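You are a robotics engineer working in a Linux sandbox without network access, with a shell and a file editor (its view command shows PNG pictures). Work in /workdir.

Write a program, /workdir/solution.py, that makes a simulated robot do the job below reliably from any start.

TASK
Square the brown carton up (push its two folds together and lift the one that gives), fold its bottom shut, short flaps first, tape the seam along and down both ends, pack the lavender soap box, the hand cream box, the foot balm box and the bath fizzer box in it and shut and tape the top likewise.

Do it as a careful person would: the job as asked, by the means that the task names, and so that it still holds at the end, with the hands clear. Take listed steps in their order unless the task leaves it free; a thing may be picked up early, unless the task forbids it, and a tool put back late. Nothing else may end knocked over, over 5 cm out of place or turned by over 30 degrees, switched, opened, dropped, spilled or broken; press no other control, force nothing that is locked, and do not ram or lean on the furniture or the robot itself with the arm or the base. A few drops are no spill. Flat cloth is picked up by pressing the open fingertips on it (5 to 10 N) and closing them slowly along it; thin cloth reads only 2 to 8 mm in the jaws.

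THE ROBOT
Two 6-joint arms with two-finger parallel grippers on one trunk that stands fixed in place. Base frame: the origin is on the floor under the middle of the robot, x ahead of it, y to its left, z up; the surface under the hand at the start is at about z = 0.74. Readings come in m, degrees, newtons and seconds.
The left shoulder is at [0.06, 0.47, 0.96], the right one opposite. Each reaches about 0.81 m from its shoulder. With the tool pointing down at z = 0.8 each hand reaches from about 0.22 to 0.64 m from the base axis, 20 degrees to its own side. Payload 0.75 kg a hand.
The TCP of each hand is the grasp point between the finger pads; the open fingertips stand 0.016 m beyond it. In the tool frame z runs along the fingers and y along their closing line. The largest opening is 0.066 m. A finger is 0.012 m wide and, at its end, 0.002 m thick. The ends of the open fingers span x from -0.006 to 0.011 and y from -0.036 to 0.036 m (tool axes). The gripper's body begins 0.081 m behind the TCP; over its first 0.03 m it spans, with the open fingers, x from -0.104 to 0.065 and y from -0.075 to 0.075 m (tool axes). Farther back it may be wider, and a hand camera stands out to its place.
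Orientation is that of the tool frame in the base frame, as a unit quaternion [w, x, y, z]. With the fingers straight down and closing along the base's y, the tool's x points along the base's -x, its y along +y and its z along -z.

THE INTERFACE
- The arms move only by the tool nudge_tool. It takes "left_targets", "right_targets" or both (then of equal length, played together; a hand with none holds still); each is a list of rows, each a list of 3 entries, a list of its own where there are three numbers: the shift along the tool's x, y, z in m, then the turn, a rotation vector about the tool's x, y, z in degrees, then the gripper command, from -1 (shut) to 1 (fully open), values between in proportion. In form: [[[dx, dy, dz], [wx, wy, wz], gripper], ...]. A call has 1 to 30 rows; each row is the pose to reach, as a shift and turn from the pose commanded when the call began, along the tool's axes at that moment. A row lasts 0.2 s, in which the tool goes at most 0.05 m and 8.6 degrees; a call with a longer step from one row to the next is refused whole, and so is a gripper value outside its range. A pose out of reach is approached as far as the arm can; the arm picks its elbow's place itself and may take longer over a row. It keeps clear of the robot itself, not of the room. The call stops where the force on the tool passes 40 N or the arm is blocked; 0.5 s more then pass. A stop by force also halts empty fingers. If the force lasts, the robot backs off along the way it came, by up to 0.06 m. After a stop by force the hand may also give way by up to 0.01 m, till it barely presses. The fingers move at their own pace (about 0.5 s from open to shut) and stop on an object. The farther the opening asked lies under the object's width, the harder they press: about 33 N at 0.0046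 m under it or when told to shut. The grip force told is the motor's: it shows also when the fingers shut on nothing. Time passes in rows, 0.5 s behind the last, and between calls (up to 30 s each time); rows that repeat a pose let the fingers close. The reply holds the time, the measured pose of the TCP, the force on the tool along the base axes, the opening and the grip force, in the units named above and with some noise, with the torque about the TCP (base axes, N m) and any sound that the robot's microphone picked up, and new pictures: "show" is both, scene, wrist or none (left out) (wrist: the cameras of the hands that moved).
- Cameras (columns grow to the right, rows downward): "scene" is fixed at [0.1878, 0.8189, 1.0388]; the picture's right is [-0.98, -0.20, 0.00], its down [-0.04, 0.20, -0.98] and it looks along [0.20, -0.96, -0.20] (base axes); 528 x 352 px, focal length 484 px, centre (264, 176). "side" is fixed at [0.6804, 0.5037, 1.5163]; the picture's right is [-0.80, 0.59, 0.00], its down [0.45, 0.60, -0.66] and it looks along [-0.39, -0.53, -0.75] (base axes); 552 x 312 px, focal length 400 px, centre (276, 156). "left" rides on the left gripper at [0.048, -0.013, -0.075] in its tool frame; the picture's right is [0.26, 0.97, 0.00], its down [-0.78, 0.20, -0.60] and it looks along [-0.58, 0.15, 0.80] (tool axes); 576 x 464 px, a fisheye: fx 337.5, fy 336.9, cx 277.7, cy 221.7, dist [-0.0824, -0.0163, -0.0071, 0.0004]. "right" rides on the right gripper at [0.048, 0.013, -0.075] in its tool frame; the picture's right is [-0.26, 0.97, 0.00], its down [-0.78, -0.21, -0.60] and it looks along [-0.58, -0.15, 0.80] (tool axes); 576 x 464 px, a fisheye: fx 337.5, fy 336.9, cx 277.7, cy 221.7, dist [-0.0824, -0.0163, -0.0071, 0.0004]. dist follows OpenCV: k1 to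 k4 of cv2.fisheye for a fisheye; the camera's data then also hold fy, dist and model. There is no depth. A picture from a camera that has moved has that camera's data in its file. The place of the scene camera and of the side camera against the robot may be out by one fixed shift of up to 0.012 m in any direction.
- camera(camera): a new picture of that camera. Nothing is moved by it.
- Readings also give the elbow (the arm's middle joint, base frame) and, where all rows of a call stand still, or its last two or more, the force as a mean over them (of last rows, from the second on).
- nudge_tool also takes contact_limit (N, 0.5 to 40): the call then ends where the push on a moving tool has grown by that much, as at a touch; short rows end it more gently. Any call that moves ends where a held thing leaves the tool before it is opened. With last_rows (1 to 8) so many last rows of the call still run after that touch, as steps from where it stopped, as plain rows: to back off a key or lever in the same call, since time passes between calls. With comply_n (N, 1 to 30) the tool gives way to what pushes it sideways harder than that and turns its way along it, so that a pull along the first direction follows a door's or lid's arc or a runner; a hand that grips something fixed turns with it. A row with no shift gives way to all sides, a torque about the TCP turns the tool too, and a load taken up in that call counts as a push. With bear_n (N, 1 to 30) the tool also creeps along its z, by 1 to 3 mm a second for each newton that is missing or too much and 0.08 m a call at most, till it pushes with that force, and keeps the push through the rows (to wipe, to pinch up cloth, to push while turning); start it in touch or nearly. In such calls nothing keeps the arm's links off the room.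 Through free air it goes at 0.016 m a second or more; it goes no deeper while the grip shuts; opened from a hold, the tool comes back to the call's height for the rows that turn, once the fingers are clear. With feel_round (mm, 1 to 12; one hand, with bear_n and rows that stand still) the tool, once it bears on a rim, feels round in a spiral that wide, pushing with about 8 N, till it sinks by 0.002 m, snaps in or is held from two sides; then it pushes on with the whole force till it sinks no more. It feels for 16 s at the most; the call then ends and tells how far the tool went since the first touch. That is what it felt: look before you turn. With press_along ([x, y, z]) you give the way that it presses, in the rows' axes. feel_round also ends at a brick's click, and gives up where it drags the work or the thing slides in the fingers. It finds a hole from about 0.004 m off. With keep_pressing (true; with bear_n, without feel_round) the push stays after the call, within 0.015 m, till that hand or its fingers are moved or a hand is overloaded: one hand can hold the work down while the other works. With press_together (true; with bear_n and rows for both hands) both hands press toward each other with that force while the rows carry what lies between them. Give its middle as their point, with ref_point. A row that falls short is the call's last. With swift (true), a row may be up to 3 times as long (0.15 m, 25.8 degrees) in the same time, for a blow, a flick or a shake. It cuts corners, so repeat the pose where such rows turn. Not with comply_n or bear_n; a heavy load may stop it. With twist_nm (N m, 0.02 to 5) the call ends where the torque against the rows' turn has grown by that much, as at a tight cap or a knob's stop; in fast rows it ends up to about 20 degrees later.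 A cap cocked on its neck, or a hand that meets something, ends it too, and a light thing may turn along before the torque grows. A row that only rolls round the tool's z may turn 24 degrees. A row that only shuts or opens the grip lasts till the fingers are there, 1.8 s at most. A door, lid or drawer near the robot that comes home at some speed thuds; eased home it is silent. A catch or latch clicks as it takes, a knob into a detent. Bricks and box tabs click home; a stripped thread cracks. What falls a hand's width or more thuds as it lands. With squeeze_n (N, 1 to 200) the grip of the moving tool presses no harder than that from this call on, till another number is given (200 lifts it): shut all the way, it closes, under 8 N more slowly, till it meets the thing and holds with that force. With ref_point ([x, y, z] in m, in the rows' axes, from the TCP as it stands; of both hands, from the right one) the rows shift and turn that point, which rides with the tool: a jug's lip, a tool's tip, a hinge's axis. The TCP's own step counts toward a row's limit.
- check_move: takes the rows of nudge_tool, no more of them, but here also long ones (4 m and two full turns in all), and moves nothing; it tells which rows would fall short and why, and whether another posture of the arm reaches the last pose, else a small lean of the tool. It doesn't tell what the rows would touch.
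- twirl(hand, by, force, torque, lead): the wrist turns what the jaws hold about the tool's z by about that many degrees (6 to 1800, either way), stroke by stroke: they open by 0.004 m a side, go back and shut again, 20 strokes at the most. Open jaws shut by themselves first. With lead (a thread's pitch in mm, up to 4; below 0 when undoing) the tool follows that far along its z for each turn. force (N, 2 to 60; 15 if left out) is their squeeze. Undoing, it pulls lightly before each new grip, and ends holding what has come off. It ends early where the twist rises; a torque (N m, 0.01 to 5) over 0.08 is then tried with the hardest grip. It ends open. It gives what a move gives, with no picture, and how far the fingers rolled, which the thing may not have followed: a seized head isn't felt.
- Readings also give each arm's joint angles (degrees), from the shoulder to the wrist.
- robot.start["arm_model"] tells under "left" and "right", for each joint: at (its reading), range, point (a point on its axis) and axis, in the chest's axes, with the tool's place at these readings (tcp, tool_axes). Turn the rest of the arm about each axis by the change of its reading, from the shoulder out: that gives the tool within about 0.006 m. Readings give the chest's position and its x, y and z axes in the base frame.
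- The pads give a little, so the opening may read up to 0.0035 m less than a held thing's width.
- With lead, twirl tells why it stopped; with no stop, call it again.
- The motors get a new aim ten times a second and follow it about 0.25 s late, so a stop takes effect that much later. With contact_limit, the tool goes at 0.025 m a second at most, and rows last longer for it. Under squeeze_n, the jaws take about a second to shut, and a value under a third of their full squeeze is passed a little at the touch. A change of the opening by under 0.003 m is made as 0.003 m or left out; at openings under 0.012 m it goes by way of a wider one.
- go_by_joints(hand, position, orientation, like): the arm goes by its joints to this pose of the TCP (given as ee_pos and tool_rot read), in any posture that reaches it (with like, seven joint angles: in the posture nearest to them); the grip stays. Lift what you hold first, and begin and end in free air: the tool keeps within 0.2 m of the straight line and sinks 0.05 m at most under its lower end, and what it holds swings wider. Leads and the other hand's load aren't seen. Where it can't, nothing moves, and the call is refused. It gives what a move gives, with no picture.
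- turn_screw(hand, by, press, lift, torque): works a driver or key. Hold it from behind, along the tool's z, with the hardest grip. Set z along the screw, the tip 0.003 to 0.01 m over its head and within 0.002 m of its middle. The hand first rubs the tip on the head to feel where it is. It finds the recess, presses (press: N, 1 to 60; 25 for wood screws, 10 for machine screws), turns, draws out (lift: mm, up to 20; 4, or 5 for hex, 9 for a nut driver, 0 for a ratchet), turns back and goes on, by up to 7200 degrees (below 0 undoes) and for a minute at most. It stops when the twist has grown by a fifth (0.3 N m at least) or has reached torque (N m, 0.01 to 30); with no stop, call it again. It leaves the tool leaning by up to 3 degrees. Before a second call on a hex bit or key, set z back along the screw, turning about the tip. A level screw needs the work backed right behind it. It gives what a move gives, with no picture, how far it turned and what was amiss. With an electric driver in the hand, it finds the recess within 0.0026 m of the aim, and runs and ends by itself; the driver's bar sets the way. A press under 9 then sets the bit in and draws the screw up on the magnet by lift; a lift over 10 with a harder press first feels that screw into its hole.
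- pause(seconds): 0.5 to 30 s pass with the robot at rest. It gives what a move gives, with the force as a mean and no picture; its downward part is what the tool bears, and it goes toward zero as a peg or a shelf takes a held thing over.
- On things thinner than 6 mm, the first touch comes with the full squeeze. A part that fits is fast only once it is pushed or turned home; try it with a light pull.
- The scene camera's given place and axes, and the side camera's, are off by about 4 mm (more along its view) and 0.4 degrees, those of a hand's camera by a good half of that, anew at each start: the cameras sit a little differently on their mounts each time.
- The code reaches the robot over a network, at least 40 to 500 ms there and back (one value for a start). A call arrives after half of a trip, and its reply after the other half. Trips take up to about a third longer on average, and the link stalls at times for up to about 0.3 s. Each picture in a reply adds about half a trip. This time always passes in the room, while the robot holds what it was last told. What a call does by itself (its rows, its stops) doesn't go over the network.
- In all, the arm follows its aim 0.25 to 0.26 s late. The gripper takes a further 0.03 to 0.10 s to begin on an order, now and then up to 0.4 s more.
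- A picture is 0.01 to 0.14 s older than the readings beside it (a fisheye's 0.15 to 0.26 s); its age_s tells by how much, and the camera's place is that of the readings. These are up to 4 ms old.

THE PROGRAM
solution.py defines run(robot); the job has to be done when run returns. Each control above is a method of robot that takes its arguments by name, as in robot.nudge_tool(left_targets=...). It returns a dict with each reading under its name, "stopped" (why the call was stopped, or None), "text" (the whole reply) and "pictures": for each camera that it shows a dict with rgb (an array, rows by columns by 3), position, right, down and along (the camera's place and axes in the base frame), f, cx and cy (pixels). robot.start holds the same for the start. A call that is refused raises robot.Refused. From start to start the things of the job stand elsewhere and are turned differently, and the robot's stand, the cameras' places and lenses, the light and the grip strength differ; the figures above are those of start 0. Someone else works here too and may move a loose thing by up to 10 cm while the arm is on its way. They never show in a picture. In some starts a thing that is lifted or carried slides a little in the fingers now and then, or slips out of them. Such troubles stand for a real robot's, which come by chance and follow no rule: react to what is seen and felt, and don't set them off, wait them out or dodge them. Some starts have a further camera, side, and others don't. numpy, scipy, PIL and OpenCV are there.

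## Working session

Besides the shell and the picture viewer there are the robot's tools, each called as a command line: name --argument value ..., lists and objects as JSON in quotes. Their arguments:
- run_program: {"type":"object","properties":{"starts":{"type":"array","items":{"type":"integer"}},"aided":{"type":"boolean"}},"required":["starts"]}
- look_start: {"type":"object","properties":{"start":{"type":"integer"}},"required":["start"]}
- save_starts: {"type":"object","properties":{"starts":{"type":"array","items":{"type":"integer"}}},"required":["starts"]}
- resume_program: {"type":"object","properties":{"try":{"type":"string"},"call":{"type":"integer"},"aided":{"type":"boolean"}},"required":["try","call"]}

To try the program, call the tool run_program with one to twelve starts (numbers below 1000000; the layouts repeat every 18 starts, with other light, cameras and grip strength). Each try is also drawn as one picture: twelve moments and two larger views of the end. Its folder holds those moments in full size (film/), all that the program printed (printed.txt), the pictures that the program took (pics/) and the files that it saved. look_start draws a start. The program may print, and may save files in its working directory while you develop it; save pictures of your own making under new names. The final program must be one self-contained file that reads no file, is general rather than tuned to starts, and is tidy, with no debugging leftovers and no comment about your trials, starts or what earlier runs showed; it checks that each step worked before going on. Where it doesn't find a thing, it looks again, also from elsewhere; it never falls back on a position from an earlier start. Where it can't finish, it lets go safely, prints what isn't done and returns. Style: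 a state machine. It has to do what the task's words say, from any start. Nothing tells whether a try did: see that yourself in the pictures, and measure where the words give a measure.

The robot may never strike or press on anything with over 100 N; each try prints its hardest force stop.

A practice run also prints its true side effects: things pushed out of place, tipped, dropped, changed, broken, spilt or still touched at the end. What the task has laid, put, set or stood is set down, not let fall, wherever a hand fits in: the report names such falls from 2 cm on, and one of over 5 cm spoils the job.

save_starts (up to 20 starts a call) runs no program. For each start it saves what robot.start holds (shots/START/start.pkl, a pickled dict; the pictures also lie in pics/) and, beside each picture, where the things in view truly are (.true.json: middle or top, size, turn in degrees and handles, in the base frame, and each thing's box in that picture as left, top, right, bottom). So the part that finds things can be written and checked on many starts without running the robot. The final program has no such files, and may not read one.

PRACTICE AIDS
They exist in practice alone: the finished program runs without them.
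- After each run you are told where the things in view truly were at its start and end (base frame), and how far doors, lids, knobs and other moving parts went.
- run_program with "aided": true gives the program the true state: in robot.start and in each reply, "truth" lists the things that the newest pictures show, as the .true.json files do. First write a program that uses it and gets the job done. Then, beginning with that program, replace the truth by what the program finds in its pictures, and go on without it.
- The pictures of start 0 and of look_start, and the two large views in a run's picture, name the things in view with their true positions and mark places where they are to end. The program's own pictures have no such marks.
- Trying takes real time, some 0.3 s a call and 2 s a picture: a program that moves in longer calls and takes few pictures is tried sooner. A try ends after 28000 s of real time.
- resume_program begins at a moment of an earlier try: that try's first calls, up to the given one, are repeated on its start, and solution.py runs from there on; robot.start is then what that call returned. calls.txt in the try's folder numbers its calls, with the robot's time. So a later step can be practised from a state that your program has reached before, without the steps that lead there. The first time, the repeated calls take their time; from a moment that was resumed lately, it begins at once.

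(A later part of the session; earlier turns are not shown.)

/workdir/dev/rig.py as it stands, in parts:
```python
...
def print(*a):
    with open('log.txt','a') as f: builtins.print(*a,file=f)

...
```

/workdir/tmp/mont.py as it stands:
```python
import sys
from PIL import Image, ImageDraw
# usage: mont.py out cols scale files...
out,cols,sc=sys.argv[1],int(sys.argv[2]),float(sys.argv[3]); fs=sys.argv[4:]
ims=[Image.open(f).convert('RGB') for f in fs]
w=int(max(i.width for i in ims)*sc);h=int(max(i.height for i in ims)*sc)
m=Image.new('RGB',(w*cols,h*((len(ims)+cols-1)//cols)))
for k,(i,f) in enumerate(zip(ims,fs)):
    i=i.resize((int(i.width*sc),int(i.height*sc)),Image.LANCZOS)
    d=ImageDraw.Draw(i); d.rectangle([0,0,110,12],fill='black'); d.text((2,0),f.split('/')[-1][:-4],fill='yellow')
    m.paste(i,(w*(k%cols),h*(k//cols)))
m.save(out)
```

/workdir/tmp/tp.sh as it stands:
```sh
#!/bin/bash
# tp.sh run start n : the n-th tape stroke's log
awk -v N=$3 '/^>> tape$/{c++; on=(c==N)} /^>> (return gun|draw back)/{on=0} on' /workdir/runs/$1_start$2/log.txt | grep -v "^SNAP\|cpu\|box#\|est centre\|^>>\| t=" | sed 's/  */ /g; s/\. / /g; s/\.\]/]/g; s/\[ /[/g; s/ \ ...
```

```bash
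cd /workdir && for a in "12 1" "22 1" "25 1" "23 1"; do echo "== $a"; bash tmp/tp.sh 083 $a | sed 's/ G[0-9]*//; s/ th [-0-9.]*//' ; done
```

```text
== 12 1
#277 [-128 -50 8 0 0] err [1 3 -2] w 21.6 F [-8 -7 -4] TRUE [-126 -9 -45] rot [1.5 -1.1]
#279 [-106 -50 8 5 0] err [-6 7 -1] w 22.1 F [-8 -4 -5] TRUE [-117 -14 -47] rot [1.8 4.7] < rip>
#281 [-100 -50 7 5 0] err [-2 6 -1] w 22.1 F [-11 -6 -5] TRUE [-115 -13 -46] rot [1.9 5]
#283 [-100 -50 7 5 0] err [-3 3 -1] w 22.1 F [-8 -8 -5] TRUE [-117 -13 -47] rot [2.8 5.6]
#285 [-100 -12 11 5 0] err [-3 -1 2] w 22.1 F [-7 -4 -6] TRUE [-116 -9 -11] rot [2.5 5.4]
#287 [-94 28 -3 0 0] err [8 -7 -4] w 21.6 F [7 5 -9] TRUE [-110 -0 31] rot [2.6 2.3]
#289 [-94 28 -3 0 0] err [3 -3 -1] w 21.6 F [7 5 -6] TRUE [-107 -5 28] rot [2.6 2.8]
#291 [-94 28 -3 0 0] err [0 0 -2] w 21.6 F [4 3 -5] TRUE [-103 -7 29] rot [2.6 2.2]
#293 [-87 16 -3 2 -6] err [0 0 0] w 21.6 F [-9 -6 5] TRUE [-96 -10 14] rot [3.2 2.5] < rip>
#295 [-69 15 -3 1 -8] err [2 -3 2] w 21.6 F [-6 -6 6] TRUE [-74 4 14] rot [-0.1 0.4] < rip>
#297 [-40 13 -3 1 -8] err [0 -1 1] w 21.6 F [-6 -5 4] TRUE [-40 0 14] rot [0.5 -0.2] < rip>
#299 [-12 12 -3 1 -8] err [-1 -1 0] w 21.6 F [-5 -4 4] TRUE [-10 2 15] rot [0.1 -0.7] < rip>
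#303 [30 12 -3 1 -8] err [0 -1 1] w 21.6 F [-5 -4 4] TRUE [31 6 14] rot [-0.7 -0.7] < rip>
#305 [70 11 -3 1 -8] err [0 -2 1] w 21.6 F [-5 -4 4] TRUE [75 10 15] rot [-1.2 -1.7] < rip, rip>
#307 [96 11 -3 1 -8] err [1 -1 0] w 21.6 F [-4 -4 5] TRUE [98 9 14] rot [-1.4 -1.1] < rip>
#311 [90 28 73 0 0] err [-1 4 -2] w 21.6 F [-2 4 -3] TRUE [95 -5 26] rot [-1.8 -1.8]
#313 [90 16 73 0 -5] err [1 -2 1] w 21.6 F [-2 3 0] TRUE [94 -1 12] rot [-1.3 -1.5]
#315 [121 -9 73 0 0] err [2 4 -4] w 21.6 F [-3 4 -2] TRUE [126 -8 -10] rot [-1.2 -2.3]
#317 [121 -9 73 0 0] err [0 2 -1] w 21.6 F [-1 1 -3] TRUE [127 -5 -13] rot [-1.3 -2.1]
#319 [115 -12 73 -5 0] err [10 -4 -1] w 21.8 F [3 -1 -2] TRUE [117 6 -26] rot [-2.8 -5.3]
#321 [108 -15 73 -5 0] err [9 -5 -2] w 22.6 F [4 0 -2] TRUE [118 11 -40] rot [-4.3 -9]
#323 [105 -16 72 -5 0] err [7 -3 1] w 22.6 F [7 -5 -7] TRUE [117 7 -43] rot [-3.7 -8.9]
#325 [106 -28 68 -5 0] err [10 -3 -2] w 22.6 F [5 -4 -7] TRUE [118 9 -53] rot [-4.2 -9.1]
#327 [106 -41 63 -5 0] err [11 -2 0] w 22.6 F [5 -5 -7] TRUE [118 9 -63] rot [-4.2 -8.9]
#329 [106 -41 54 -5 0] err [14 -4 -2] w 22.6 F [4 -5 -6] TRUE [117 13 -59] rot [-4.6 -8.5]
#331 [106 -43 45 -5 0] err [14 -2 -2] w 22.6 F [3 -6 -6] TRUE [119 11 -57] rot [-4 -8.5] < snap>
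 TROUBLE there is no tape on the far end and the near end ['step', 'tape_end', 'expect']
== 22 1
#364 [-128 -50 8 0 0] err [-1 0 8] w 21.6 F [-9 -6 -3] TRUE [-125 -2 -56] rot [0.6 -0.5]
#366 [-128 -50 8 0 0] err [-3 2 2] w 21.6 F [-8 -6 -4] TRUE [-122 -4 -50] rot [0.6 -0.7]
#368 [-106 -50 8 5 0] err [-7 3 4] w 22.1 F [-11 -5 -5] TRUE [-116 -6 -53] rot [0.5 5.3]
#370 [-100 -50 7 5 0] err [-7 2 3] w 22.6 F [-7 -2 -8] TRUE [-115 -6 -53] rot [1 6.5]
#372 [-94 -50 6 5 0] err [-2 2 3] w 22.8 F [-10 -4 -4] TRUE [-116 -6 -53] rot [1.1 6.9]
#374 [-88 -50 6 5 0] err [1 0 3] w 22.8 F [-13 -6 -4] TRUE [-117 -7 -53] rot [2 8.1]
#376 [-82 -50 5 5 0] err [5 1 3] w 23.3 F [-15 -8 -4] TRUE [-117 -8 -52] rot [1.6 8.7]
#378 [-76 -50 4 5 0] err [8 0 1] w 23.5 F [-14 -7 -5] TRUE [-118 -6 -51] rot [1 9.6]
#380 [-70 -50 3 5 0] err [12 0 1] w 24.0 F [-14 -7 -5] TRUE [-119 -9 -50] rot [1.6 10.5]
#382 [-70 -12 7 5 0] err [8 -4 4] w 24.0 F [-9 -4 -6] TRUE [-115 -3 -14] rot [1 10.5] < rip>
#384 [-70 -12 7 5 0] err [8 -2 3] w 24.0 F [-7 -2 -8] TRUE [-113 -5 -12] rot [0.9 10.1]
#386 [-94 28 -3 0 0] err [1 0 -4] w 21.6 F [7 6 -9] TRUE [-97 6 31] rot [-1.8 0.5] < rip>
#388 [-94 28 -3 0 0] err [1 0 -2] w 21.6 F [7 4 -7] TRUE [-96 8 29] rot [-2.3 0.3]
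#390 [-87 16 -3 2 -6] err [-5 1 1] w 21.6 F [-7 -4 1] TRUE [-82 5 14] rot [-1.7 0.3] < rip>
#392 [-69 14 -3 1 -8] err [-3 -2 1] w 21.6 F [-7 -5 6] TRUE [-62 9 15] rot [-1.8 -1.4] < rip>
#394 [-40 13 -3 1 -8] err [-3 -4 4] w 21.8 F [-6 -4 8] TRUE [-21 7 14] rot [-1 -5] < rip>
#396 [-40 13 -3 1 -8] err [-2 -1 5] w 21.8 F [-3 -2 2] TRUE [-19 8 15] rot [-2 -5.7]
#398 [-12 9 -3 1 -8] err [1 1 1] w 22.1 F [-6 -4 7] TRUE [4 9 14] rot [-3.1 -5.2] < rip>
#402 [30 8 -3 1 -8] err [-1 3 0] w 22.1 F [-5 -3 6] TRUE [50 7 14] rot [-1.9 -5.6] < rip>
#404 [70 8 -3 1 -8] err [-2 1 0] w 22.1 F [-5 -5 6] TRUE [90 7 14] rot [-1.3 -5.6] < rip, rip>
#406 [96 8 -3 1 -8] err [-2 -6 18] w 22.1 F [-4 -5 -1] TRUE [120 19 -3] rot [-1.9 -6.6] < snap>
#408 [96 8 -3 1 -8] err [-2 0 14] w 22.1 F [-1 0 -6] TRUE [117 14 -0] rot [-2 -5.7]
#412 [90 28 73 0 0] err [-5 9 -4] w 22.1 F [-2 3 -3] TRUE [103 -9 14] rot [-1.1 -5.4]
#414 [90 28 73 0 0] err [1 2 -3] w 22.1 F [-3 2 -2] TRUE [98 -3 14] rot [-0.5 -5.1]
#416 [90 16 73 0 -5] err [0 -1 3] w 21.6 F [-1 3 0] TRUE [92 2 12] rot [-1 0.4]
#418 [121 -9 73 0 0] err [1 2 -1] w 21.6 F [-3 4 -2] TRUE [125 -0 -18] rot [-1.2 -1.6] < rip>
#420 [115 -12 73 -5 0] err [11 -2 -3] w 22.3 F [2 -1 -2] TRUE [117 8 -37] rot [-2.3 -7.2]
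#422 [108 -12 73 -5 0] err [5 -1 2] w 22.3 F [6 -5 -6] TRUE [116 12 -41] rot [-3.8 -6.9]
#424 [105 -20 72 -5 0] err [3 0 1] w 22.3 F [4 -1 -4] TRUE [118 11 -50] rot [-3.7 -7.6]
#426 [106 -32 68 -5 0] err [6 1 0] w 22.3 F [5 -4 -6] TRUE [118 12 -60] rot [-4.2 -7.6]
#428 [106 -45 63 -5 0] err [7 0 -2] w 22.3 F [6 -6 -8] TRUE [117 13 -69] rot [-4.4 -7.7]
#430 [106 -45 54 -5 0] err [10 -1 -1] w 22.3 F [5 -5 -7] TRUE [118 14 -68] rot [-3.9 -7.5]
#432 [106 -46 45 -5 0] err [11 0 -3] w 22.3 F [5 -4 -5] TRUE [119 18 -64] rot [-5.2 -7.7] < snap>
 TROUBLE there is no tape on the seam and the near end ['step', 'tape_end', 'expect']
== 25 1
#298 [-128 -50 8 0 0] err [1 3 -5] w 21.6 F [-7 -6 -3] TRUE [-125 -8 -44] rot [1.1 -1.3]
#300 [-128 -50 8 0 0] err [0 1 0] w 21.6 F [-7 -5 -4] TRUE [-127 -5 -48] rot [0.9 -0.3]
#302 [-106 -50 8 5 0] err [-8 5 0] w 22.0 F [-11 -6 -3] TRUE [-116 -7 -50] rot [0.5 4.9]
#304 [-100 -50 7 5 0] err [-2 3 0] w 22.0 F [-10 -5 -4] TRUE [-115 -8 -50] rot [1.4 4.8]
#306 [-94 -50 6 5 0] err [-1 1 0] w 22.4 F [-8 -4 -6] TRUE [-118 -8 -50] rot [1.7 7]
#308 [-88 -50 6 5 0] err [2 0 0] w 22.9 F [-12 -6 -3] TRUE [-117 -7 -50] rot [1.7 7.7]
#310 [-82 -50 5 5 0] err [6 1 0] w 23.1 F [-11 -7 -4] TRUE [-118 -7 -50] rot [1.7 8.5]
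#312 [-76 -50 4 5 0] err [9 -1 -1] w 23.3 F [-13 -6 -4] TRUE [-118 -7 -50] rot [1.8 9.4]
#314 [-70 -50 3 5 0] err [14 -2 -1] w 23.5 F [-14 -7 -4] TRUE [-118 -8 -50] rot [1.9 9.4]
#316 [-70 -12 7 5 0] err [9 -5 5] w 23.8 F [-7 -1 -8] TRUE [-115 -3 -15] rot [1.1 10.1] < rip>
#318 [-70 -12 7 5 0] err [8 1 -1] w 24.0 F [-9 -3 -6] TRUE [-116 -7 -8] rot [0.9 10.6]
#320 [-94 28 -3 0 0] err [-3 3 -6] w 21.6 F [8 5 -7] TRUE [-98 4 31] rot [-1.6 1.4] < rip>
#322 [-94 28 -3 0 0] err [-1 2 -3] w 21.6 F [5 4 -5] TRUE [-99 3 29] rot [-1.2 1.4]
#324 [-94 28 -3 0 0] err [0 2 -2] w 21.6 F [-1 -1 -2] TRUE [-100 3 28] rot [-1.2 1.1]
#326 [-87 16 -3 2 -6] err [-4 1 0] w 21.6 F [-6 -5 6] TRUE [-87 5 15] rot [-1.7 0.6] < rip>
#328 [-69 16 -3 1 -8] err [1 -3 1] w 21.8 F [-7 -6 7] TRUE [-67 10 15] rot [-2 -1.1]
#330 [-40 14 -3 1 -8] err [-1 -1 0] w 21.6 F [-7 -5 4] TRUE [-39 9 14] rot [-2.3 -0.5]
#332 [-12 14 -3 1 -8] err [0 0 0] w 21.6 F [-6 -5 4] TRUE [-10 7 14] rot [-1.9 -0.7]
#336 [30 14 -3 1 -8] err [0 0 0] w 21.6 F [-4 -5 5] TRUE [34 9 14] rot [-1 -1.3] < snap>
#338 [70 14 -3 1 -8] err [0 0 0] w 21.6 F [-4 -4 4] TRUE [73 10 14] rot [-1.2 -1.1]
#340 [96 14 -3 1 -8] err [1 0 0] w 21.6 F [-3 -3 4] TRUE [100 9 15] rot [-1 -1.7]
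#344 [90 28 73 0 0] err [1 3 -5] w 21.8 F [-2 5 -2] TRUE [92 3 24] rot [-3.3 -2.7]
#346 [90 28 73 0 0] err [1 0 -2] w 21.8 F [-2 4 -3] TRUE [93 6 20] rot [-3.4 -3.1]
#348 [90 16 73 0 -5] err [0 -4 2] w 21.8 F [-1 5 0] TRUE [91 8 12] rot [-2.7 -0.8]
#350 [121 -9 73 0 0] err [1 2 -3] w 21.8 F [-2 3 -2] TRUE [124 2 -8] rot [-2.4 -2.7]
#352 [115 -9 73 -5 0] err [11 -1 -3] w 22.2 F [5 -4 -5] TRUE [117 10 -24] rot [-3.8 -7.3]
#354 [108 -10 73 -5 0] err [5 0 -2] w 22.2 F [7 -6 -7] TRUE [118 11 -28] rot [-4.4 -8]
#356 [105 -22 72 -5 0] err [3 1 -2] w 22.2 F [4 -1 -2] TRUE [118 14 -41] rot [-6 -8.3]
#358 [106 -34 68 -5 0] err [6 1 -3] w 22.2 F [6 -5 -7] TRUE [117 17 -51] rot [-6.4 -8]
#360 [106 -46 63 -5 0] err [8 -1 -3] w 22.2 F [7 -5 -6] TRUE [118 20 -62] rot [-6.8 -8.3]
#362 [106 -47 54 -5 0] err [11 -2 -4] w 22.2 F [5 -6 -7] TRUE [118 22 -59] rot [-7.1 -8.1]
#364 [106 -48 45 -5 0] err [11 0 -5] w 22.4 F [4 -6 -6] TRUE [119 20 -55] rot [-6.6 -8]
#366 [106 -47 35 -5 0] err [10 1 -6] w 22.4 F [4 -5 -4] TRUE [124 21 -50] rot [-6.3 -8.1]
#368 [106 -49 25 -5 0] err [5 4 -10] w 22.4 F [5 -5 -1] TRUE [131 22 -45] rot [-6.9 -8.4]
#370 [106 -49 25 -5 0] err [1 5 -6] w 22.4 F [4 -1 3] TRUE [135 21 -49] rot [-7.2 -8.5]
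#372 [106 -49 25 -5 0] err [-2 4 -4] w 22.4 F [5 0 4] TRUE [138 20 -50] rot [-6.7 -8.7]
 TROUBLE there is no tape on the seam and the near end ['step', 'tape_end', 'expect']
== 23 1
#327 [-128 -50 8 0 0] err [4 1 0] w 21.7 F [-8 -7 -2] TRUE [-129 -2 -49] rot [0.5 -0.6]
#329 [-128 -50 8 0 0] err [1 1 -1] w 21.7 F [-6 -6 -5] TRUE [-126 -0 -48] rot [-0 -0.5]
#331 [-106 -50 8 5 0] err [2 1 -2] w 22.0 F [-11 -6 -4] TRUE [-114 1 -48] rot [-0.3 2] < rip>
#333 [-100 -50 7 5 0] err [5 1 -2] w 22.4 F [-11 -5 -4] TRUE [-115 -3 -48] rot [0.5 3.1]
#335 [-100 -12 11 5 0] err [4 -2 3] w 22.4 F [-4 -1 -8] TRUE [-114 -3 -15] rot [1.6 3.2] < rip>
#337 [-94 28 -3 0 0] err [6 -5 -4] w 21.7 F [8 7 -8] TRUE [-102 3 30] rot [0.9 0.9] < rip>
#339 [-94 28 -3 0 0] err [1 0 -4] w 21.7 F [6 5 -8] TRUE [-94 -1 30] rot [0.6 0.2]
#341 [-94 28 -3 0 0] err [2 1 0] w 21.7 F [5 3 -5] TRUE [-97 -3 27] rot [0.9 0.8]
#343 [-87 16 -3 2 -6] err [-6 2 0] w 21.7 F [-7 -6 6] TRUE [-82 -6 14] rot [1.3 0.8]
#345 [-69 16 -3 1 -8] err [0 -1 0] w 21.7 F [-4 -2 7] TRUE [-70 -2 14] rot [0.8 0.8] < rip>
#347 [-40 15 -3 1 -8] err [1 1 0] w 21.7 F [-7 -6 7] TRUE [-40 -5 15] rot [0.7 0.2] < rip>
#349 [-12 15 -3 1 -8] err [0 0 0] w 21.7 F [-6 -5 6] TRUE [-12 -5 15] rot [0.6 0.2] < rip>
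#353 [30 15 -3 1 -8] err [1 -1 0] w 21.7 F [-5 -5 5] TRUE [29 -4 15] rot [0.9 0.2] < rip>
#355 [70 15 -3 1 -8] err [1 1 0] w 21.7 F [-5 -4 6] TRUE [67 -7 14] rot [1 0.6] < rip>
#357 [96 15 -3 1 -8] err [0 0 0] w 21.7 F [-4 -4 5] TRUE [97 -6 15] rot [0.5 -0.1] < rip>
#361 [90 28 73 0 0] err [-1 2 -3] w 21.7 F [1 0 0] TRUE [90 -18 33] rot [1 0.6]
#363 [90 16 73 0 -5] err [3 -3 2] w 21.7 F [-1 3 1] TRUE [86 -13 15] rot [0.6 0.2] < snap>
#365 [121 -9 73 0 0] err [1 4 -2] w 21.7 F [-3 4 -2] TRUE [120 -22 -8] rot [1 -0.6]
#367 [115 -12 73 -5 0] err [-1 4 -4] w 21.7 F [6 1 -1] TRUE [116 -21 -11] rot [0.8 -0.7]
#369 [108 -22 73 -5 0] err [-7 8 -3] w 21.7 F [9 0 -1] TRUE [116 -23 -23] rot [-0 -1.1]
#371 [108 -22 73 -5 0] err [-3 0 2] w 21.7 F [9 0 -2] TRUE [116 -21 -27] rot [0.6 -0.9]
#373 [105 -34 72 -5 0] err [-6 0 -1] w 21.7 F [9 0 -1] TRUE [116 -20 -36] rot [0.4 -0.9]
#375 [106 -46 68 -5 0] err [-5 1 1] w 21.7 F [11 -5 -8] TRUE [116 -21 -51] rot [0.2 -0.9]
#377 [106 -58 63 -5 0] err [-5 1 2] w 21.7 F [10 -4 -7] TRUE [117 -22 -64] rot [0.5 -1.1]
#379 [106 -58 54 -5 0] err [-5 1 3] w 21.7 F [10 -5 -6] TRUE [117 -19 -63] rot [-0 -0.8]
#381 [106 -58 45 -5 0] err [-5 2 2] w 21.7 F [9 -6 -5] TRUE [117 -20 -63] rot [0.4 -0.9]
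#383 [106 -58 35 -5 0] err [0 6 -7] w 22.4 F [8 -6 -3] TRUE [124 -17 -59] rot [-1.6 -4.4]
#385 [106 -58 35 -5 0] err [0 3 -5] w 22.4 F [9 -4 0] TRUE [125 -13 -61] rot [-1.8 -4.3]
#387 [106 -50 25 -5 0] err [5 3 -8] w 23.2 F [8 -5 0] TRUE [129 -6 -50] rot [-3.7 -6.3]
#389 [106 -50 25 -5 0] err [0 1 -3] w 23.2 F [7 0 3] TRUE [136 -6 -54] rot [-3.2 -7.1]
 TROUBLE there is no tape on the near edge and the near end ['step', 'tape_end', 'expect']
```

```bash
cd /workdir && ls runs/083_start16/ | tr '\n' ' ' | cut -c1-1500; echo; ls runs/083_start16/pics | sed -n '100,130p' | tr '\n' ' '; echo; cat dev/lab.py | head -120
```

```text
calls.txt f_159_left.png f_159_right.png f_182_left.png f_182_right.png f_199_left.png f_199_right.png f_227_left.png f_227_right.png f_240_left.png f_240_right.png f_258_right.png f_377_left.png f_377_right.png f_387_left.png f_387_right.png f_405_right.png f_505_left.png f_505_right.png f_515_left.png f_515_right.png f_533_right.png f_638_left.png f_638_right.png f_648_left.png f_648_right.png f_666_right.png film film.png fit_159.pkl fit_182.pkl fit_199.pkl fit_227.pkl fit_240.pkl fit_258.pkl fit_377.pkl fit_387.pkl fit_405.pkl fit_505.pkl fit_515.pkl fit_533.pkl fit_638.pkl fit_648.pkl fit_666.pkl log.txt pics printed.txt rec.txt solution.py v_086_calibrate.png v_088_take_stock.png v_108_clear_tray.png v_110_align_flat.png v_140_sight_flat.png v_160_open_flat.png v_183_straighten.png v_200_stand_up.png v_216_fold_short_flaps.png v_248_fold_long_flaps.png v_277_scene.png v_279_scene.png v_281_scene.png v_283_scene.png v_285_scene.png v_287_scene.png v_289_scene.png v_291_scene.png v_293_scene.png v_295_scene.png v_297_scene.png v_299_scene.png v_301_scene.png v_303_scene.png v_305_scene.png v_307_scene.png v_309_scene.png v_311_scene.png v_313_scene.png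 v_315_scene.png v_319_scene.png v_321_scene.png v_323_scene.png v_327_scene.png v_329_scene.png v_331_scene.png v_333_scene.png v_335_scene.png v_337_scene.png v_339_scene.png v_341_scene.png v_343_scene.png v_345_scene.png v_347_scene.png v_348_tape_end.png v_353_scene.png v_355_scene.png v_367_draw_back.png v_378_look_aga

217_right.png 218_scene.json 218_scene.png 219_side.json 219_side.png 220_scene.json 220_scene.png 232_left.json 232_left.png 235_right.json 235_right.png 236_scene.json 236_scene.png 237_side.json 237_side.png 238_scene.json 238_scene.png 253_scene.json 253_scene.png 254_side.json 254_side.png 255_scene.json 255_scene.png 260_left.json 260_left.png 264_right.json 264_right.png 275_left.json 275_left.png 278_right.json 278_right.png 
"""dev harness: call counting, truth log, snapshots for resume_program"""
import pickle, builtins, os, time
import numpy as np
import sol
from sol import *
from PIL import Image
np.set_printoptions(precision=3,suppress=True,linewidth=170)
def log(*a):
    with open('log.txt','a') as f: builtins.print(*a,file=f)
def say(*a):
    import sys,traceback
    log('>>',*a); e=sys.exc_info()[1]
    if e is not None and not isinstance(e,Trouble): log('BUG',traceback.format_exc())
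class Tap:
    def __init__(s,robot):
        s._r=robot; s.start=robot.start; s.Refused=robot.Refused; s.n=0; s.truth={}; s.fresh=set(); s.last=robot.start; s.verbose=True
        s.take(robot.start)
    def take(s,r):
        if r.get('pictures') and 'truth' in r:
            s.truth.update({t['name']:t for t in r['truth']}); s.fresh={t['name'] for t in r['truth']}
        if 'right_ee_pos' in r: s.last=r
    def __getattr__(s,name):
        f=getattr(s._r,name)
        def g(**kw):
            s.n+=1
            try: r=f(**kw)
            except s.Refused as e:
                log('   REFUSED',s.n,name,e); raise
            s.take(r)
            if name!='camera' and getattr(s,'job',None) and not r.get('stopped'):
                with open('rec.txt','a') as f_:
                    for h,a in s.job.arms.items():
                        old=a.reply; a.reply=r; qr=a.read_joints(); a.reply=old; qs=inverse(h,a.sent,qr)
                        if qs is not None: builtins.print(s.n,int(h=='right'),*np.round(np.r_[qs,qr,r[h+'_ft_force'],r[h+'_ft_torque'],a.drift,a.trim,a.q-a.errors[:6],name=='pause'],3),file=f_)
            if name!='camera':
                extra=[l for l in r['text'].split('\n') if l.strip() and not l.startswith(('time','left_','right_','chest','left joints allow','right joints allow','stops so far'))]
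                if extra and s.verbose: log('   !',s.n,' | '.join(extra)[:330])
            return r
        return g
def key(r): return '/workdir/snaps/%.1f_%s.pkl'%(r['time'],'_'.join('%.3f'%x for x in list(r['right_ee_pos'])+list(r['left_ee_pos'])))
def nearest(r):
    import glob
    me=np.r_[r['time']*.002,r['right_ee_pos'],r['left_ee_pos']]
    def d(f):
        v=np.array([float(x) for x in os.path.basename(f)[:-4].split('_')]); v[0]*=.002
        return round(np.abs(v-me).max()/.0015),-os.path.getmtime(f)
    f=min(glob.glob('/workdir/snaps/*.pkl'),key=d); assert d(f)[0]<3,(f,d(f)); return f
def snap(job,label):
    tap=job.robot; job.wait(0.5); job.robot=None
    for a in job.arms.values(): a.reply={k:v for k,v in a.reply.items() if k not in('pictures','truth')}
    pickle.dump((job,label,tap.n,tap.truth),open(key(tap.last),'wb')); job.robot=tap
    log('SNAP',label,'call',tap.n,'t',tap.last['time'])
def begin(robot):
    tap=Tap(robot); sol.print=say
    if robot.start.get('time',0)>0:
        job,label,tap.n,tr=pickle.load(open(nearest(robot.start),'rb')); tap.truth={**tr,**tap.truth}; job.robot=tap
        for a in job.arms.values(): a.reply=robot.start
        for k,v in dict(heard='',gun_home=None,failures=Counter(),to_do=[SQUARING]*(label in('survey','calibrate','take_stock','clear_tray','align_flat','sight_flat','open_flat','straighten','stand_up'))+[BOTTOM]*(job.carton is None or job.carton.depth==ON_FLAPS and label!='turn_over')+list(job.boxes or [])+[TOP,TIDYING]).items(): job.__dict__.setdefault(k,v)
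        for a in job.arms.values(): a.__dict__.setdefault('source',(job.gun_home or job.gun)@GUN_GRASP if job.gun else None)
        for a in job.arms.values(): a.__dict__.setdefault('unsure',False)
        if label=='pack': label='pick_box'
        if job.gun_home is None: job.gun_home=job.gun
        log('resumed',label,tap.n); tap.job=job; return job,label
    tap.job=Job(tap); return tap.job,None
def st(job,tag=''):
    log('#%d t=%.1f %s'%(job.robot.n,job.robot.last['time'],tag),*['%s e%s %.1f° F%s w%.1f'%(h[0],np.round((a.pose.p-a.target.p)*1e3,1),a.pose.gap(a.target)[1],np.round(a.force,1),a.width*1e3) for h,a in job.arms.items()])
def pic(job,cam,name=None):
    p=job.robot.camera(camera=cam)['pictures'][cam]
    Image.fromarray(p['rgb']).save('v_%03d_%s.png'%(job.robot.n,name or cam)); return p
def carton(job,cams=('side',),tag=''):
    fr=set(); tap=job.robot
    for c in cams: pic(job,c,c+('_'+tag if tag else '')); fr|=tap.fresh
    t=tap.truth; c=t.get('brown carton',{})
    log('   carton#%d'%tap.n,tag,'' if 'brown carton' in fr else 'STALE',c.get('centre'),c.get('yaw'),c.get('tilt'),' '.join('%s=%d'%(''.join(w[0] for w in n.split()[2:]),t[n]['now']) for n in sorted(fr) if 'now' in t[n]))
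def keep(view,name):
    Image.fromarray(view.rgb).save('v_%s.png'%name); pickle.dump(view,open('v_%s.pkl'%name,'wb'))
def true_flat(job):
    i=job.robot.truth['brown carton inside']
    return on_table(*i['top'][:2],i['yaw'])@Pose((0,.045,0))
def steps(job,state,until=None):
    """run the state machine with a snapshot before each state"""
    first=True
    while state is not None and state!=until:
        if not first: snap(job,state)
        first=False; t0=time.process_time()
        state=job.step(state); log('   cpu %.1f'%(time.process_time()-t0))
    if state is not None: snap(job,state)
    return state
def truth_things(job,off=(-.003,-.008,0)):
    t=job.robot.truth; job.things={}
    for a in job.arms.values():
        if not hasattr(a,'load'): a.load=np.zeros((0,3))
    for n,x in t.items():
        if 'size' in x and 'centre' in x and 'brown' not in n:
            fr=Pose(np.array(x['centre'])+off,rot_z(x['yaw'])); h=np.array(x['size'])/2
            if 'leaflet' in n:
                job.things[n]=[Block(fr@Pose((0,-h[1],-h[2]),rot_x(-32)),(-h[0],0,0),(h[0],.2,.32))]
            else: job.things[n]=[Block(fr,-h,h)]
def truth_box(job,off=(-.003,-.008,0),cams=('scene','side'),expect=None):
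    """pose of the squared carton from the truth"""
    if expect is not None and type(job.robot._r).__name__=='Fake': return expect
    seen={}
    for c in cams:
        job.robot.camera(camera=c); seen.update({n:job.robot.truth[n] for n in job.robot.fresh})
    P={n[13:] or 'front wall':np.array(x['centre'])+off for n,x in seen.items() if n.startswith('brown') and 'centre' in x}
    M={'front wall':(0,.0717,0),'back wall':(0,-.0717,0),'left wall':(-.1017,0,0),'right wall':(.1017,0,0)}
    A=[M[n] for n in M if n in P]; B=[P[n] for n in M if n in P]
    for w in ('front','back','left','right'):
        for e,sg in (('top',1),('bottom',-1)):
            n='brown carton %s %s flap'%(w,e)
            if n in seen and 'pivot' in seen[n]:
                m=np.array(M[w+' wall']); A.append(m*(.07/.0717 if w in('front','back') else .1/.1017)+(0,0,sg*(.0505 if w in('front','back') else .047))); B.append(np.array(seen[n]['pivot'])+off)
    A,B=np.array(A),np.array(B); R=Rotation.align_vectors(B-B.mean(0),A-A.mean(0))[0].as_matrix(); box=Pose(B.mean(0)-R@A.mean(0),R)
    log('   box#%d'%job.robot.n,box.p,'yaw %.1f'%box.yaw,'up',box.R[2],'rms %.1f'%(1e3*np.std(box@A-B)),' '.join('%s=%d'%(''.join(w[0] for w in n.split()[2:]),x['now']) for n,x in sorted(seen.items()) if 'now' in x))
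    return box
```

```bash
cd /workdir && python3 tmp/mont.py tmp/m1.png 2 0.9 runs/083_start16/f_377_right.png runs/083_start16/f_387_right.png runs/083_start25/$(cd runs/083_start25; ls f_4*_right.png | head -1) runs/083_start25/$(cd runs/083_start25; ls f_4*_left.png | head -1); ls runs/083_start25/f_*; ls runs/083_start*/t_*
```

```text
runs/083_start25/f_177_left.png
runs/083_start25/f_177_right.png
runs/083_start25/f_200_left.png
runs/083_start25/f_200_right.png
runs/083_start25/f_218_left.png
runs/083_start25/f_218_right.png
runs/083_start25/f_247_left.png
runs/083_start25/f_247_right.png
runs/083_start25/f_261_left.png
runs/083_start25/f_261_right.png
runs/083_start25/f_279_right.png
runs/083_start25/f_402_left.png
runs/083_start25/f_402_right.png
runs/083_start25/f_412_left.png
runs/083_start25/f_412_right.png
runs/083_start25/f_432_right.png
runs/083_start25/f_544_left.png
runs/083_start25/f_544_right.png
runs/083_start25/f_554_left.png
runs/083_start25/f_554_right.png
runs/083_start25/f_573_right.png
runs/083_start25/f_682_left.png
runs/083_start25/f_682_right.png
runs/083_start25/f_692_left.png
runs/083_start25/f_692_right.png
runs/083_start25/f_711_right.png
runs/083_start12/t_492_far.png
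runs/083_start12/t_496_near.png
runs/083_start15/t_341_far.png
runs/083_start15/t_346_near.png
runs/083_start15/t_649_far.png
runs/083_start15/t_654_near.png
runs/083_start22/t_940_far.png
runs/083_start22/t_944_near.png
runs/083_start23/t_545_far.png
runs/083_start23/t_550_near.png
runs/083_start23/t_853_far.png
runs/083_start23/t_858_near.png
runs/083_start27/t_359_far.png
runs/083_start27/t_363_near.png
runs/083_start27/t_676_far.png
runs/083_start27/t_680_near.png
```

View /workdir/tmp/m1.png

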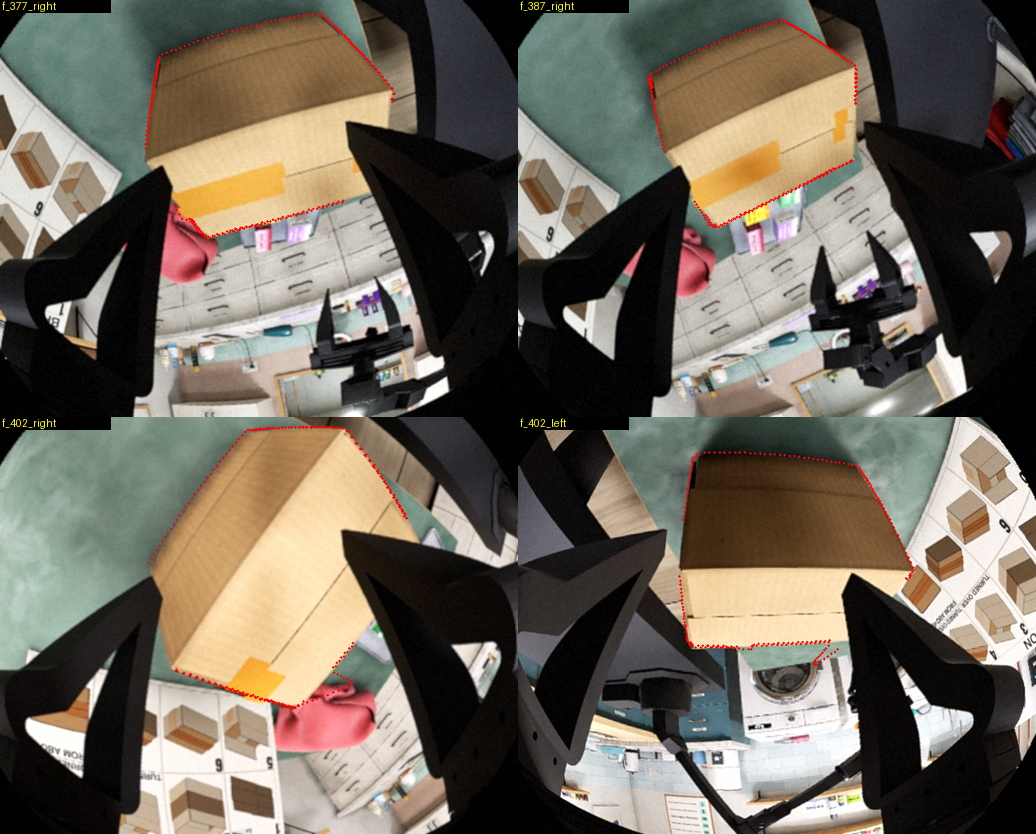

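```bash
cd /workdir && cat > tmp/td.py <<'E'
"""parse tape strokes of runs: list of strokes, each list of dict"""
import re,glob,sys,numpy as np
def strokes(f):
    S=[];cur=None;h=''
    for l in open(f):
        if l.startswith('>> tape\n') or (l.startswith('resumed tape') and cur is None): cur=[];S.append(cur);h=''
        if l.startswith(('>> return gun','>> draw back')): cur=None
        if cur is None: continue
        if 'heard:' in l: h+=l.split('heard:')[1].split('|')[0]
        m=re.match(r'#(\d+) \[(.*?)\] err \[(.*?)\] w (\S+) (?:G(\d+) )?F \[(.*?)\] TRUE \[(.*?)\] rot \[(.*?)\] th (\S+)',l)
        if m:
            v=lambda s:np.array(s.split(),float)
            cur.append(dict(n=int(m[1]),st=v(m[2]),err=v(m[3]),w=float(m[4]),F=v(m[6]),p=v(m[7]),rot=v(m[8]),th=float(m[9]),rips=h.count('rip'),snap='snap' in h));h=''
    return [s for s in S if s]
def every(pat='runs/08[0-9]_start*/log.txt'):
    for f in sorted(glob.glob(pat)):
        for k,s in enumerate(strokes(f)): yield f.split('/')[1],k+1,s
if __name__=='__main__':
    for name,k,s in every(*sys.argv[1:2]):
        top=[r for r in s if r['st'][2]==-3 and r['st'][4]<=-6]
        print(name[1:3]+'s'+name[9:],k,' '.join('%d:%d/%.0f%s'%(r['p'][0],r['p'][1],r['th'],'*'*r['rips']+'S'*r['snap']) for r in top))
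E
python3 tmp/td.py
```

```text
82s3 1 -100:1/1* -88:4/0 -60:5/-0* -28:5/-0* 14:4/0* 57:6/0** 81:5/0*
83s12 1 -96:-10/3* -74:4/-1* -40:0/0* -10:2/-0* 31:6/-1* 75:10/-1** 98:9/-1*
83s12 2 -86:3/-1 -73:7/-2* -42:6/-1* -14:5/-1* 34:8/-1** 75:8/-1** 112:13/-2* 110:8/-1 108:4/-0
83s13 1 -76:-2/-2* -63:3/-2* -34:2/-2* -7:1/-2* 33:7/-2* 75:7/-1** 112:11/-2* 110:7/-2 105:6/-2 104:6/-2
83s13 2 -78:8/-4* -66:12/-4 -36:10/-3* -8:11/-3* 36:12/-3 75:13/-3 110:16/-4S 111:14/-3 108:11/-3 107:10/-2* 107:9/-2
83s13 3 -76:6/-3* -64:11/-3* -35:8/-3* -6:10/-3* 36:10/-2* 76:9/-2** 114:13/-2* 109:6/-2 111:7/-2 110:7/-2 110:7/-2
83s13 4 -77:-4/-0* -61:1/-0* -34:-1/-0* -4:-2/0* 36:2/-0** 77:1/0* 115:10/-2* 113:5/-1 108:3/-1 110:2/-1 109:2/-1
83s15 1 -90:-6/0* -79:0/-0* -53:1/-0* -24:0/0* 18:6/-0* 60:7/-0** 86:8/0*
83s15 2 -76:-2/0* -65:4/-0* -43:4/-0* -12:2/-0* 31:2/-0* 70:3/-0** 98:4/-0*
83s16 1 -79:3/-2* -66:9/-3 -36:9/-3* -11:8/-2* 34:12/-2 74:16/-2 98:16/-2S
83s16 2 -83:0/-0 -69:2/-0* -38:0/0* -11:0/0* 31:2/1* 72:2/1** 96:1/1*
83s16 3 -75:-7/-1* -60:-2/-1* -61:-3/-1 -60:-4/-1 -37:-5/-0* -10:-7/0* 35:-1/-0* 72:1/-0** 97:-1/0*
83s16 4 -76:9/-3* -62:11/-3* -31:9/-2* -6:9/-2* 37:10/-2** 77:10/-1* 110:13/-2* 110:12/-2 105:9/-1
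83s17 1 -90:-14/1* -74:-10/1* -43:-9/1* -16:-9/1* 26:0/0** 68:1/-0* 93:2/-0*
83s17 2 -91:-3/-1* -78:0/-1* -71:-5/-0 -45:-3/-1* -15:-2/-1* 27:1/-1** 66:4/-1* 94:4/-1*
83s17 3 -77:5/-2* -62:6/-1* -31:3/-1* -3:5/-1* 40:7/-1** 81:6/-0* 113:14/-2* 112:6/-1 111:7/-1
83s17 4 -76:-7/-0* -61:-4/-0* -33:-5/-0* -5:-5/-0* 39:4/-1** 77:4/-1* 115:12/-3* 112:8/-2 110:5/-2
83s22 1 -82:5/-2* -62:9/-3* -21:7/-2* -19:8/-3 4:9/-3* 50:7/-2* 90:7/-1** 120:19/-4S 117:14/-3
83s22 2 -76:-2/-3 -61:3/-3* -20:6/-4* -18:7/-5 -18:5/-5 4:6/-5* 46:8/-4* 88:7/-3* 118:14/-5* 118:11/-4
83s22 3 -79:4/-2* -65:8/-2 -36:11/-3* -34:12/-4 -34:10/-4 -7:12/-4* 35:11/-2* 75:10/-1** 111:14/-2* 110:14/-2 109:15/-3 110:13/-2
83s22 4 -78:9/-2 -61:7/-1* -25:7/-1* -22:9/-2 7:8/-2* 55:9/-1** 55:9/-1 90:8/-0* 117:20/-3 118:9/-1
83s22 5 -94:-7/3*S -78:-3/2* -50:6/0* -38:0/0* -40:-1/1 -40:-1/1 -14:0/0* -8:2/0 35:3/-0** 75:4/0* 82:4/0 113:12/-0* 109:-1/2
83s23 1 -82:-6/0 -70:-2/-0* -40:-5/0* -12:-5/0* 29:-4/0* 67:-7/1* 97:-6/1*
83s23 2 -83:-2/0* -71:1/-0* -42:0/0* -15:-1/0* 29:1/1* 69:1/1** 95:0/2*
83s23 3 -80:3/-1* -69:6/-1 -39:5/-1* -11:6/-1* 30:4/-1* 70:5/-1** 97:3/-0*
83s25 1 -87:5/-2* -67:10/-2 -39:9/-2 -10:7/-2 34:9/-1S 73:10/-1 100:9/-0
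83s25 2 -87:5/-1* -75:5/-0* -43:6/-1* -17:6/-1* 28:8/-0* 69:7/0* 96:9/0
83s25 3 -77:-3/-1* -65:1/-1 -37:0/-1* -10:2/-1* 33:4/-1* 74:5/-0** 99:8/-1*
83s25 4 -82:10/-2 -68:11/-2* -38:11/-1* -12:10/-1* 32:11/-1* 75:12/-1** 99:11/-0*
83s27 1 -86:-1/0* -76:2/-0* -45:6/-1* -15:6/-1* 30:10/-1** 71:8/-0** 97:11/-1*
83s27 2 -91:0/1 -83:0/0* -52:1/0* -21:-1/0* 18:-2/1** 59:-1/1* 86:2/0*
```

```bash
cd /workdir && cat > tmp/td2.py <<'E'
import sys; sys.path.insert(0,'tmp')
from td import *
f=lambda r:'%d,%d,%d%s'%(*r['p'],'*'*r['rips']+'S'*r['snap'])
def thin(L):
    o=[]
    for r in L:
        if not o or r['rips'] or r['snap'] or np.abs(r['p']-o[-1]['p']).max()>6: o.append(r)
    return o
for name,k,s in every():
    if sys.argv[1]=='far': L=[r for r in s if r['st'][0]<0 and (r['st'][3]==5 or r['st'][1]==28)]+[r for r in s if r['st'][4]==-6][:1]
    else: L=[r for r in s if r['st'][2]>20]
    print(name[1:3]+'s'+name[9:],k,' '.join(map(f,thin(L))))
E
python3 tmp/td2.py near
```

```text
82s3 1 87,-3,36* 88,3,14 119,-5,-6 117,4,-27* 117,16,-47* 117,18,-58 118,19,-69 122,18,-61S
83s12 1 95,-5,26 94,-1,12 126,-8,-10 117,6,-26 118,11,-40 118,9,-53 118,9,-63 119,11,-57S
83s12 2 95,-10,26 95,-4,19 90,-1,12 123,-5,-14 117,4,-37 117,7,-46* 117,7,-56 118,7,-67 120,11,-60S
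83s13 1 75,-4,19S 73,-2,13* 100,-3,13* 117,0,-25 116,10,-29* 116,8,-37 117,8,-42* 118,12,-57 120,12,-53S
83s13 2 73,1,19S 72,10,13* 117,5,-12* 117,8,-28* 117,12,-43* 118,18,-52 122,16,-51S
83s13 3 74,-1,17S 81,-1,16 76,5,13* 118,0,-17* 116,4,-28* 117,7,-38 117,6,-42* 117,7,-61 119,8,-59S
83s13 4 74,0,15S 83,0,14 77,1,14* 117,-5,-16* 116,1,-24* 116,3,-40* 117,12,-56 121,12,-52S 156,7,-47 155,7,14
83s15 1 88,-3,28 87,2,13 118,-3,-8 117,3,-27 117,11,-36 117,10,-42*S
83s15 2 95,-10,22 92,-8,13 122,-10,-6 118,-8,-20 118,-4,-33 117,-5,-42* 118,-2,-54 117,-4,-62 121,-1,-56S
83s16 1 84,1,21 80,5,14* 117,0,-11 118,19,-49 118,21,-62 120,18,-57S
83s16 2 88,-1,18 83,1,13* 118,-3,-12 117,7,-27 117,7,-36 118,12,-43 119,11,-56 120,14,-49S
83s16 3 89,-16,26S 83,-4,13* 117,-6,-13 116,-2,-25 117,5,-42*S
83s16 4 86,-8,25 86,-1,19S 82,8,13* 118,2,-14 118,14,-43 118,10,-50 119,13,-61 126,16,-54 138,18,-51 162,24,-52 160,20,17
83s17 1 94,-6,22 92,-3,13 124,-7,-14 117,7,-40* 119,-1,-39 116,0,-50 116,2,-59 118,5,-71 118,8,-64 130,13,-61 142,14,-55 155,17,-63
83s17 2 96,-2,19 93,1,12 127,-4,-15 116,3,-27 119,3,-36 117,0,-47 117,4,-56 117,3,-68 117,9,-61 130,15,-60 140,16,-54 147,17,-60
83s17 3 95,-6,22 93,1,17 86,2,13 122,0,-18 117,9,-36 118,15,-51 118,21,-67 120,24,-60 134,23,-61 145,20,-57
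83s17 4 86,-10,19 78,-2,12* 111,-10,5* 71,8,15* 107,-12,8* 90,0,13 102,-14,12 85,1,13 91,-8,13 81,-7,14* 67,-5,13* 54,1,14 54,-1,13* 40,-3,14 64,6,14* 158,6,14S
83s22 1 103,-9,14 92,2,12 125,0,-18* 117,8,-37 118,11,-50 118,12,-60 117,13,-69 119,18,-64S
83s22 2 103,-4,14 101,3,14 94,5,12 139,17,-43 119,25,-43 120,19,-55 119,16,-67 118,16,-78 120,18,-87 125,19,-78 139,14,-73 157,14,-62
83s22 3 81,6,18 83,6,13* 119,5,-6 117,18,-27 117,17,-34 117,22,-49 119,21,-46S
83s22 4 103,-11,14 98,-4,13 90,3,12 119,-1,-16 117,11,-28* 117,10,-40* 118,12,-75 118,16,-87 118,18,-74 135,14,-65 148,14,-59 159,20,-65
83s22 5 110,-23,20 102,-5,12 91,2,12 122,-4,-18 117,0,-37 118,5,-45* 118,16,-58*S 149,15,-55 151,14,1
83s23 1 90,-18,33 86,-13,15S 120,-22,-8 116,-23,-23 116,-20,-36 116,-21,-51 117,-22,-64 124,-17,-59 129,-6,-50 136,-6,-54
83s23 2 91,-9,28 88,-6,13 120,-11,-9 117,-14,-12* 117,-14,-24* 116,-7,-31 116,-8,-40* 116,-8,-55 117,-9,-66 127,0,-63S
83s23 3 91,-8,26 95,-2,12 125,-10,-10 116,-7,-13 117,-7,-31* 117,-5,-42* 118,-3,-58*S
83s25 1 92,3,24 91,8,12 124,2,-8 117,10,-24 118,14,-41 117,17,-51 118,20,-62 119,20,-55 131,22,-45 138,20,-50
83s25 2 92,4,22 89,5,14*S 123,1,-3 117,11,-24* 118,21,-38 120,29,-51 124,33,-52S
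83s25 3 90,-7,27S 89,-5,13 123,-8,1 116,-3,-9 117,4,-20* 117,3,-34 118,7,-44 126,4,-41
83s25 4 89,-2,22 85,0,14 120,-4,-2 117,8,-22 117,11,-32 117,10,-43 118,12,-55 123,11,-46S 159,10,-40 158,10,28
83s27 1 89,1,23 85,5,13 119,-2,-12* 117,3,-20* 117,6,-32 117,6,-44* 117,7,-52 117,9,-63 119,14,-56S
83s27 2 93,-14,26 93,-4,13 123,-10,-9 117,-10,-16* 116,-9,-29* 117,-10,-43* 118,-8,-56*S
```

```bash
cd /workdir && python3 tmp/td2.py far
```

```text
82s3 1 -114,-2,-45* -113,-2,-8* -112,-1,29* -100,1,14*
83s12 1 -117,-14,-47* -116,-9,-11 -110,0,31 -103,-7,29 -96,-10,14*
83s12 2 -116,-12,-47 -116,-5,-9* -100,4,31* -86,3,15
83s13 1 -114,-8,-56 -116,-6,-20* -116,-8,-17* -88,-6,25* -76,-2,15*
83s13 2 -114,-4,-54 -114,0,-21* -114,-2,-16* -86,0,28* -91,7,21 -78,8,15*
83s13 3 -116,-5,-54 -115,0,-19* -116,-4,-14* -88,0,27* -90,10,20 -76,6,15*
83s13 4 -115,-2,-55 -116,0,-20* -115,-4,-13* -89,-7,16* -77,-4,14*
83s15 1 -117,-14,-49 -116,-9,-10* -109,-5,28* -90,-6,15*
83s15 2 -115,-8,-49 -115,-9,-50* -114,-8,-10* -108,-4,26* -76,-2,15*
83s16 1 -114,-5,-51 -121,-6,-53 -117,-6,-24 -116,-4,-16 -92,8,27* -79,3,14*
83s16 2 -114,-6,-48 -115,-5,-49* -115,-4,-16 -99,1,27** -83,0,14
83s16 3 -117,-11,-48 -115,-11,-49* -115,-6,-18* -95,-2,31* -75,-7,14*
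83s16 4 -117,-4,-51 -118,3,-23 -115,-1,-14* -87,10,28* -76,9,15*
83s17 1 -116,-15,-48* -117,-13,-13 -105,-10,33 -98,-17,25 -90,-14,15*
83s17 2 -115,-13,-46 -114,-5,-11* -115,-11,-4 -104,-5,28* -91,-3,14*
83s17 3 -116,-6,-50 -117,0,-21 -115,-3,-11* -95,5,31* -77,5,14*
83s17 4 -115,-8,-54 -122,-8,-53 -117,-3,-25 -116,-7,-17* -95,-7,22 -76,-7,15*
83s22 1 -116,-6,-53 -115,-3,-14* -97,6,31* -82,5,14*
83s22 2 -116,-16,-49 -116,-11,-13* -116,-14,-4 -90,-4,37* -76,-2,15
83s22 3 -116,-8,-54 -116,-4,-17* -91,3,27* -79,4,14*
83s22 4 -115,-3,-50 -114,-2,-15* -97,10,28* -78,9,15
83s22 5 -114,-7,-50 -116,-7,-51* -113,-8,-12 -109,-5,30 -94,-7,15*S
83s23 1 -114,1,-48* -114,-3,-15* -102,3,30* -94,-1,30 -82,-6,14
83s23 2 -115,-5,-48* -115,-5,-16** -98,-1,32 -83,-2,15*
83s23 3 -114,-3,-45* -113,-5,-9** -91,2,34* -80,3,15*
83s25 1 -116,-7,-50 -115,-3,-15* -116,-7,-8 -98,4,31* -87,5,15*
83s25 2 -115,-8,-49 -115,-4,-12* -101,4,27* -87,5,15*
83s25 3 -117,-8,-48* -116,-3,-13** -94,4,28* -77,-3,15*
83s25 4 -116,-1,-49 -116,-1,-50* -114,-1,-13** -96,9,28* -82,10,14
83s27 1 -115,-2,-48* -116,-1,-13** -101,2,32 -86,-1,15*
83s27 2 -115,-9,-46* -115,-7,-7** -107,-1,34* -91,0,14
```

```bash
cd /workdir && python3 tmp/mont.py tmp/m1.png 4 0.55 runs/083_start12/t_49* runs/083_start15/t_34* runs/083_start15/t_6* runs/083_start22/t_9* runs/083_start23/t_5* runs/083_start23/t_8* runs/083_start27/t_3* runs/083_start27/t_6*
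```

```text
(no output)
```

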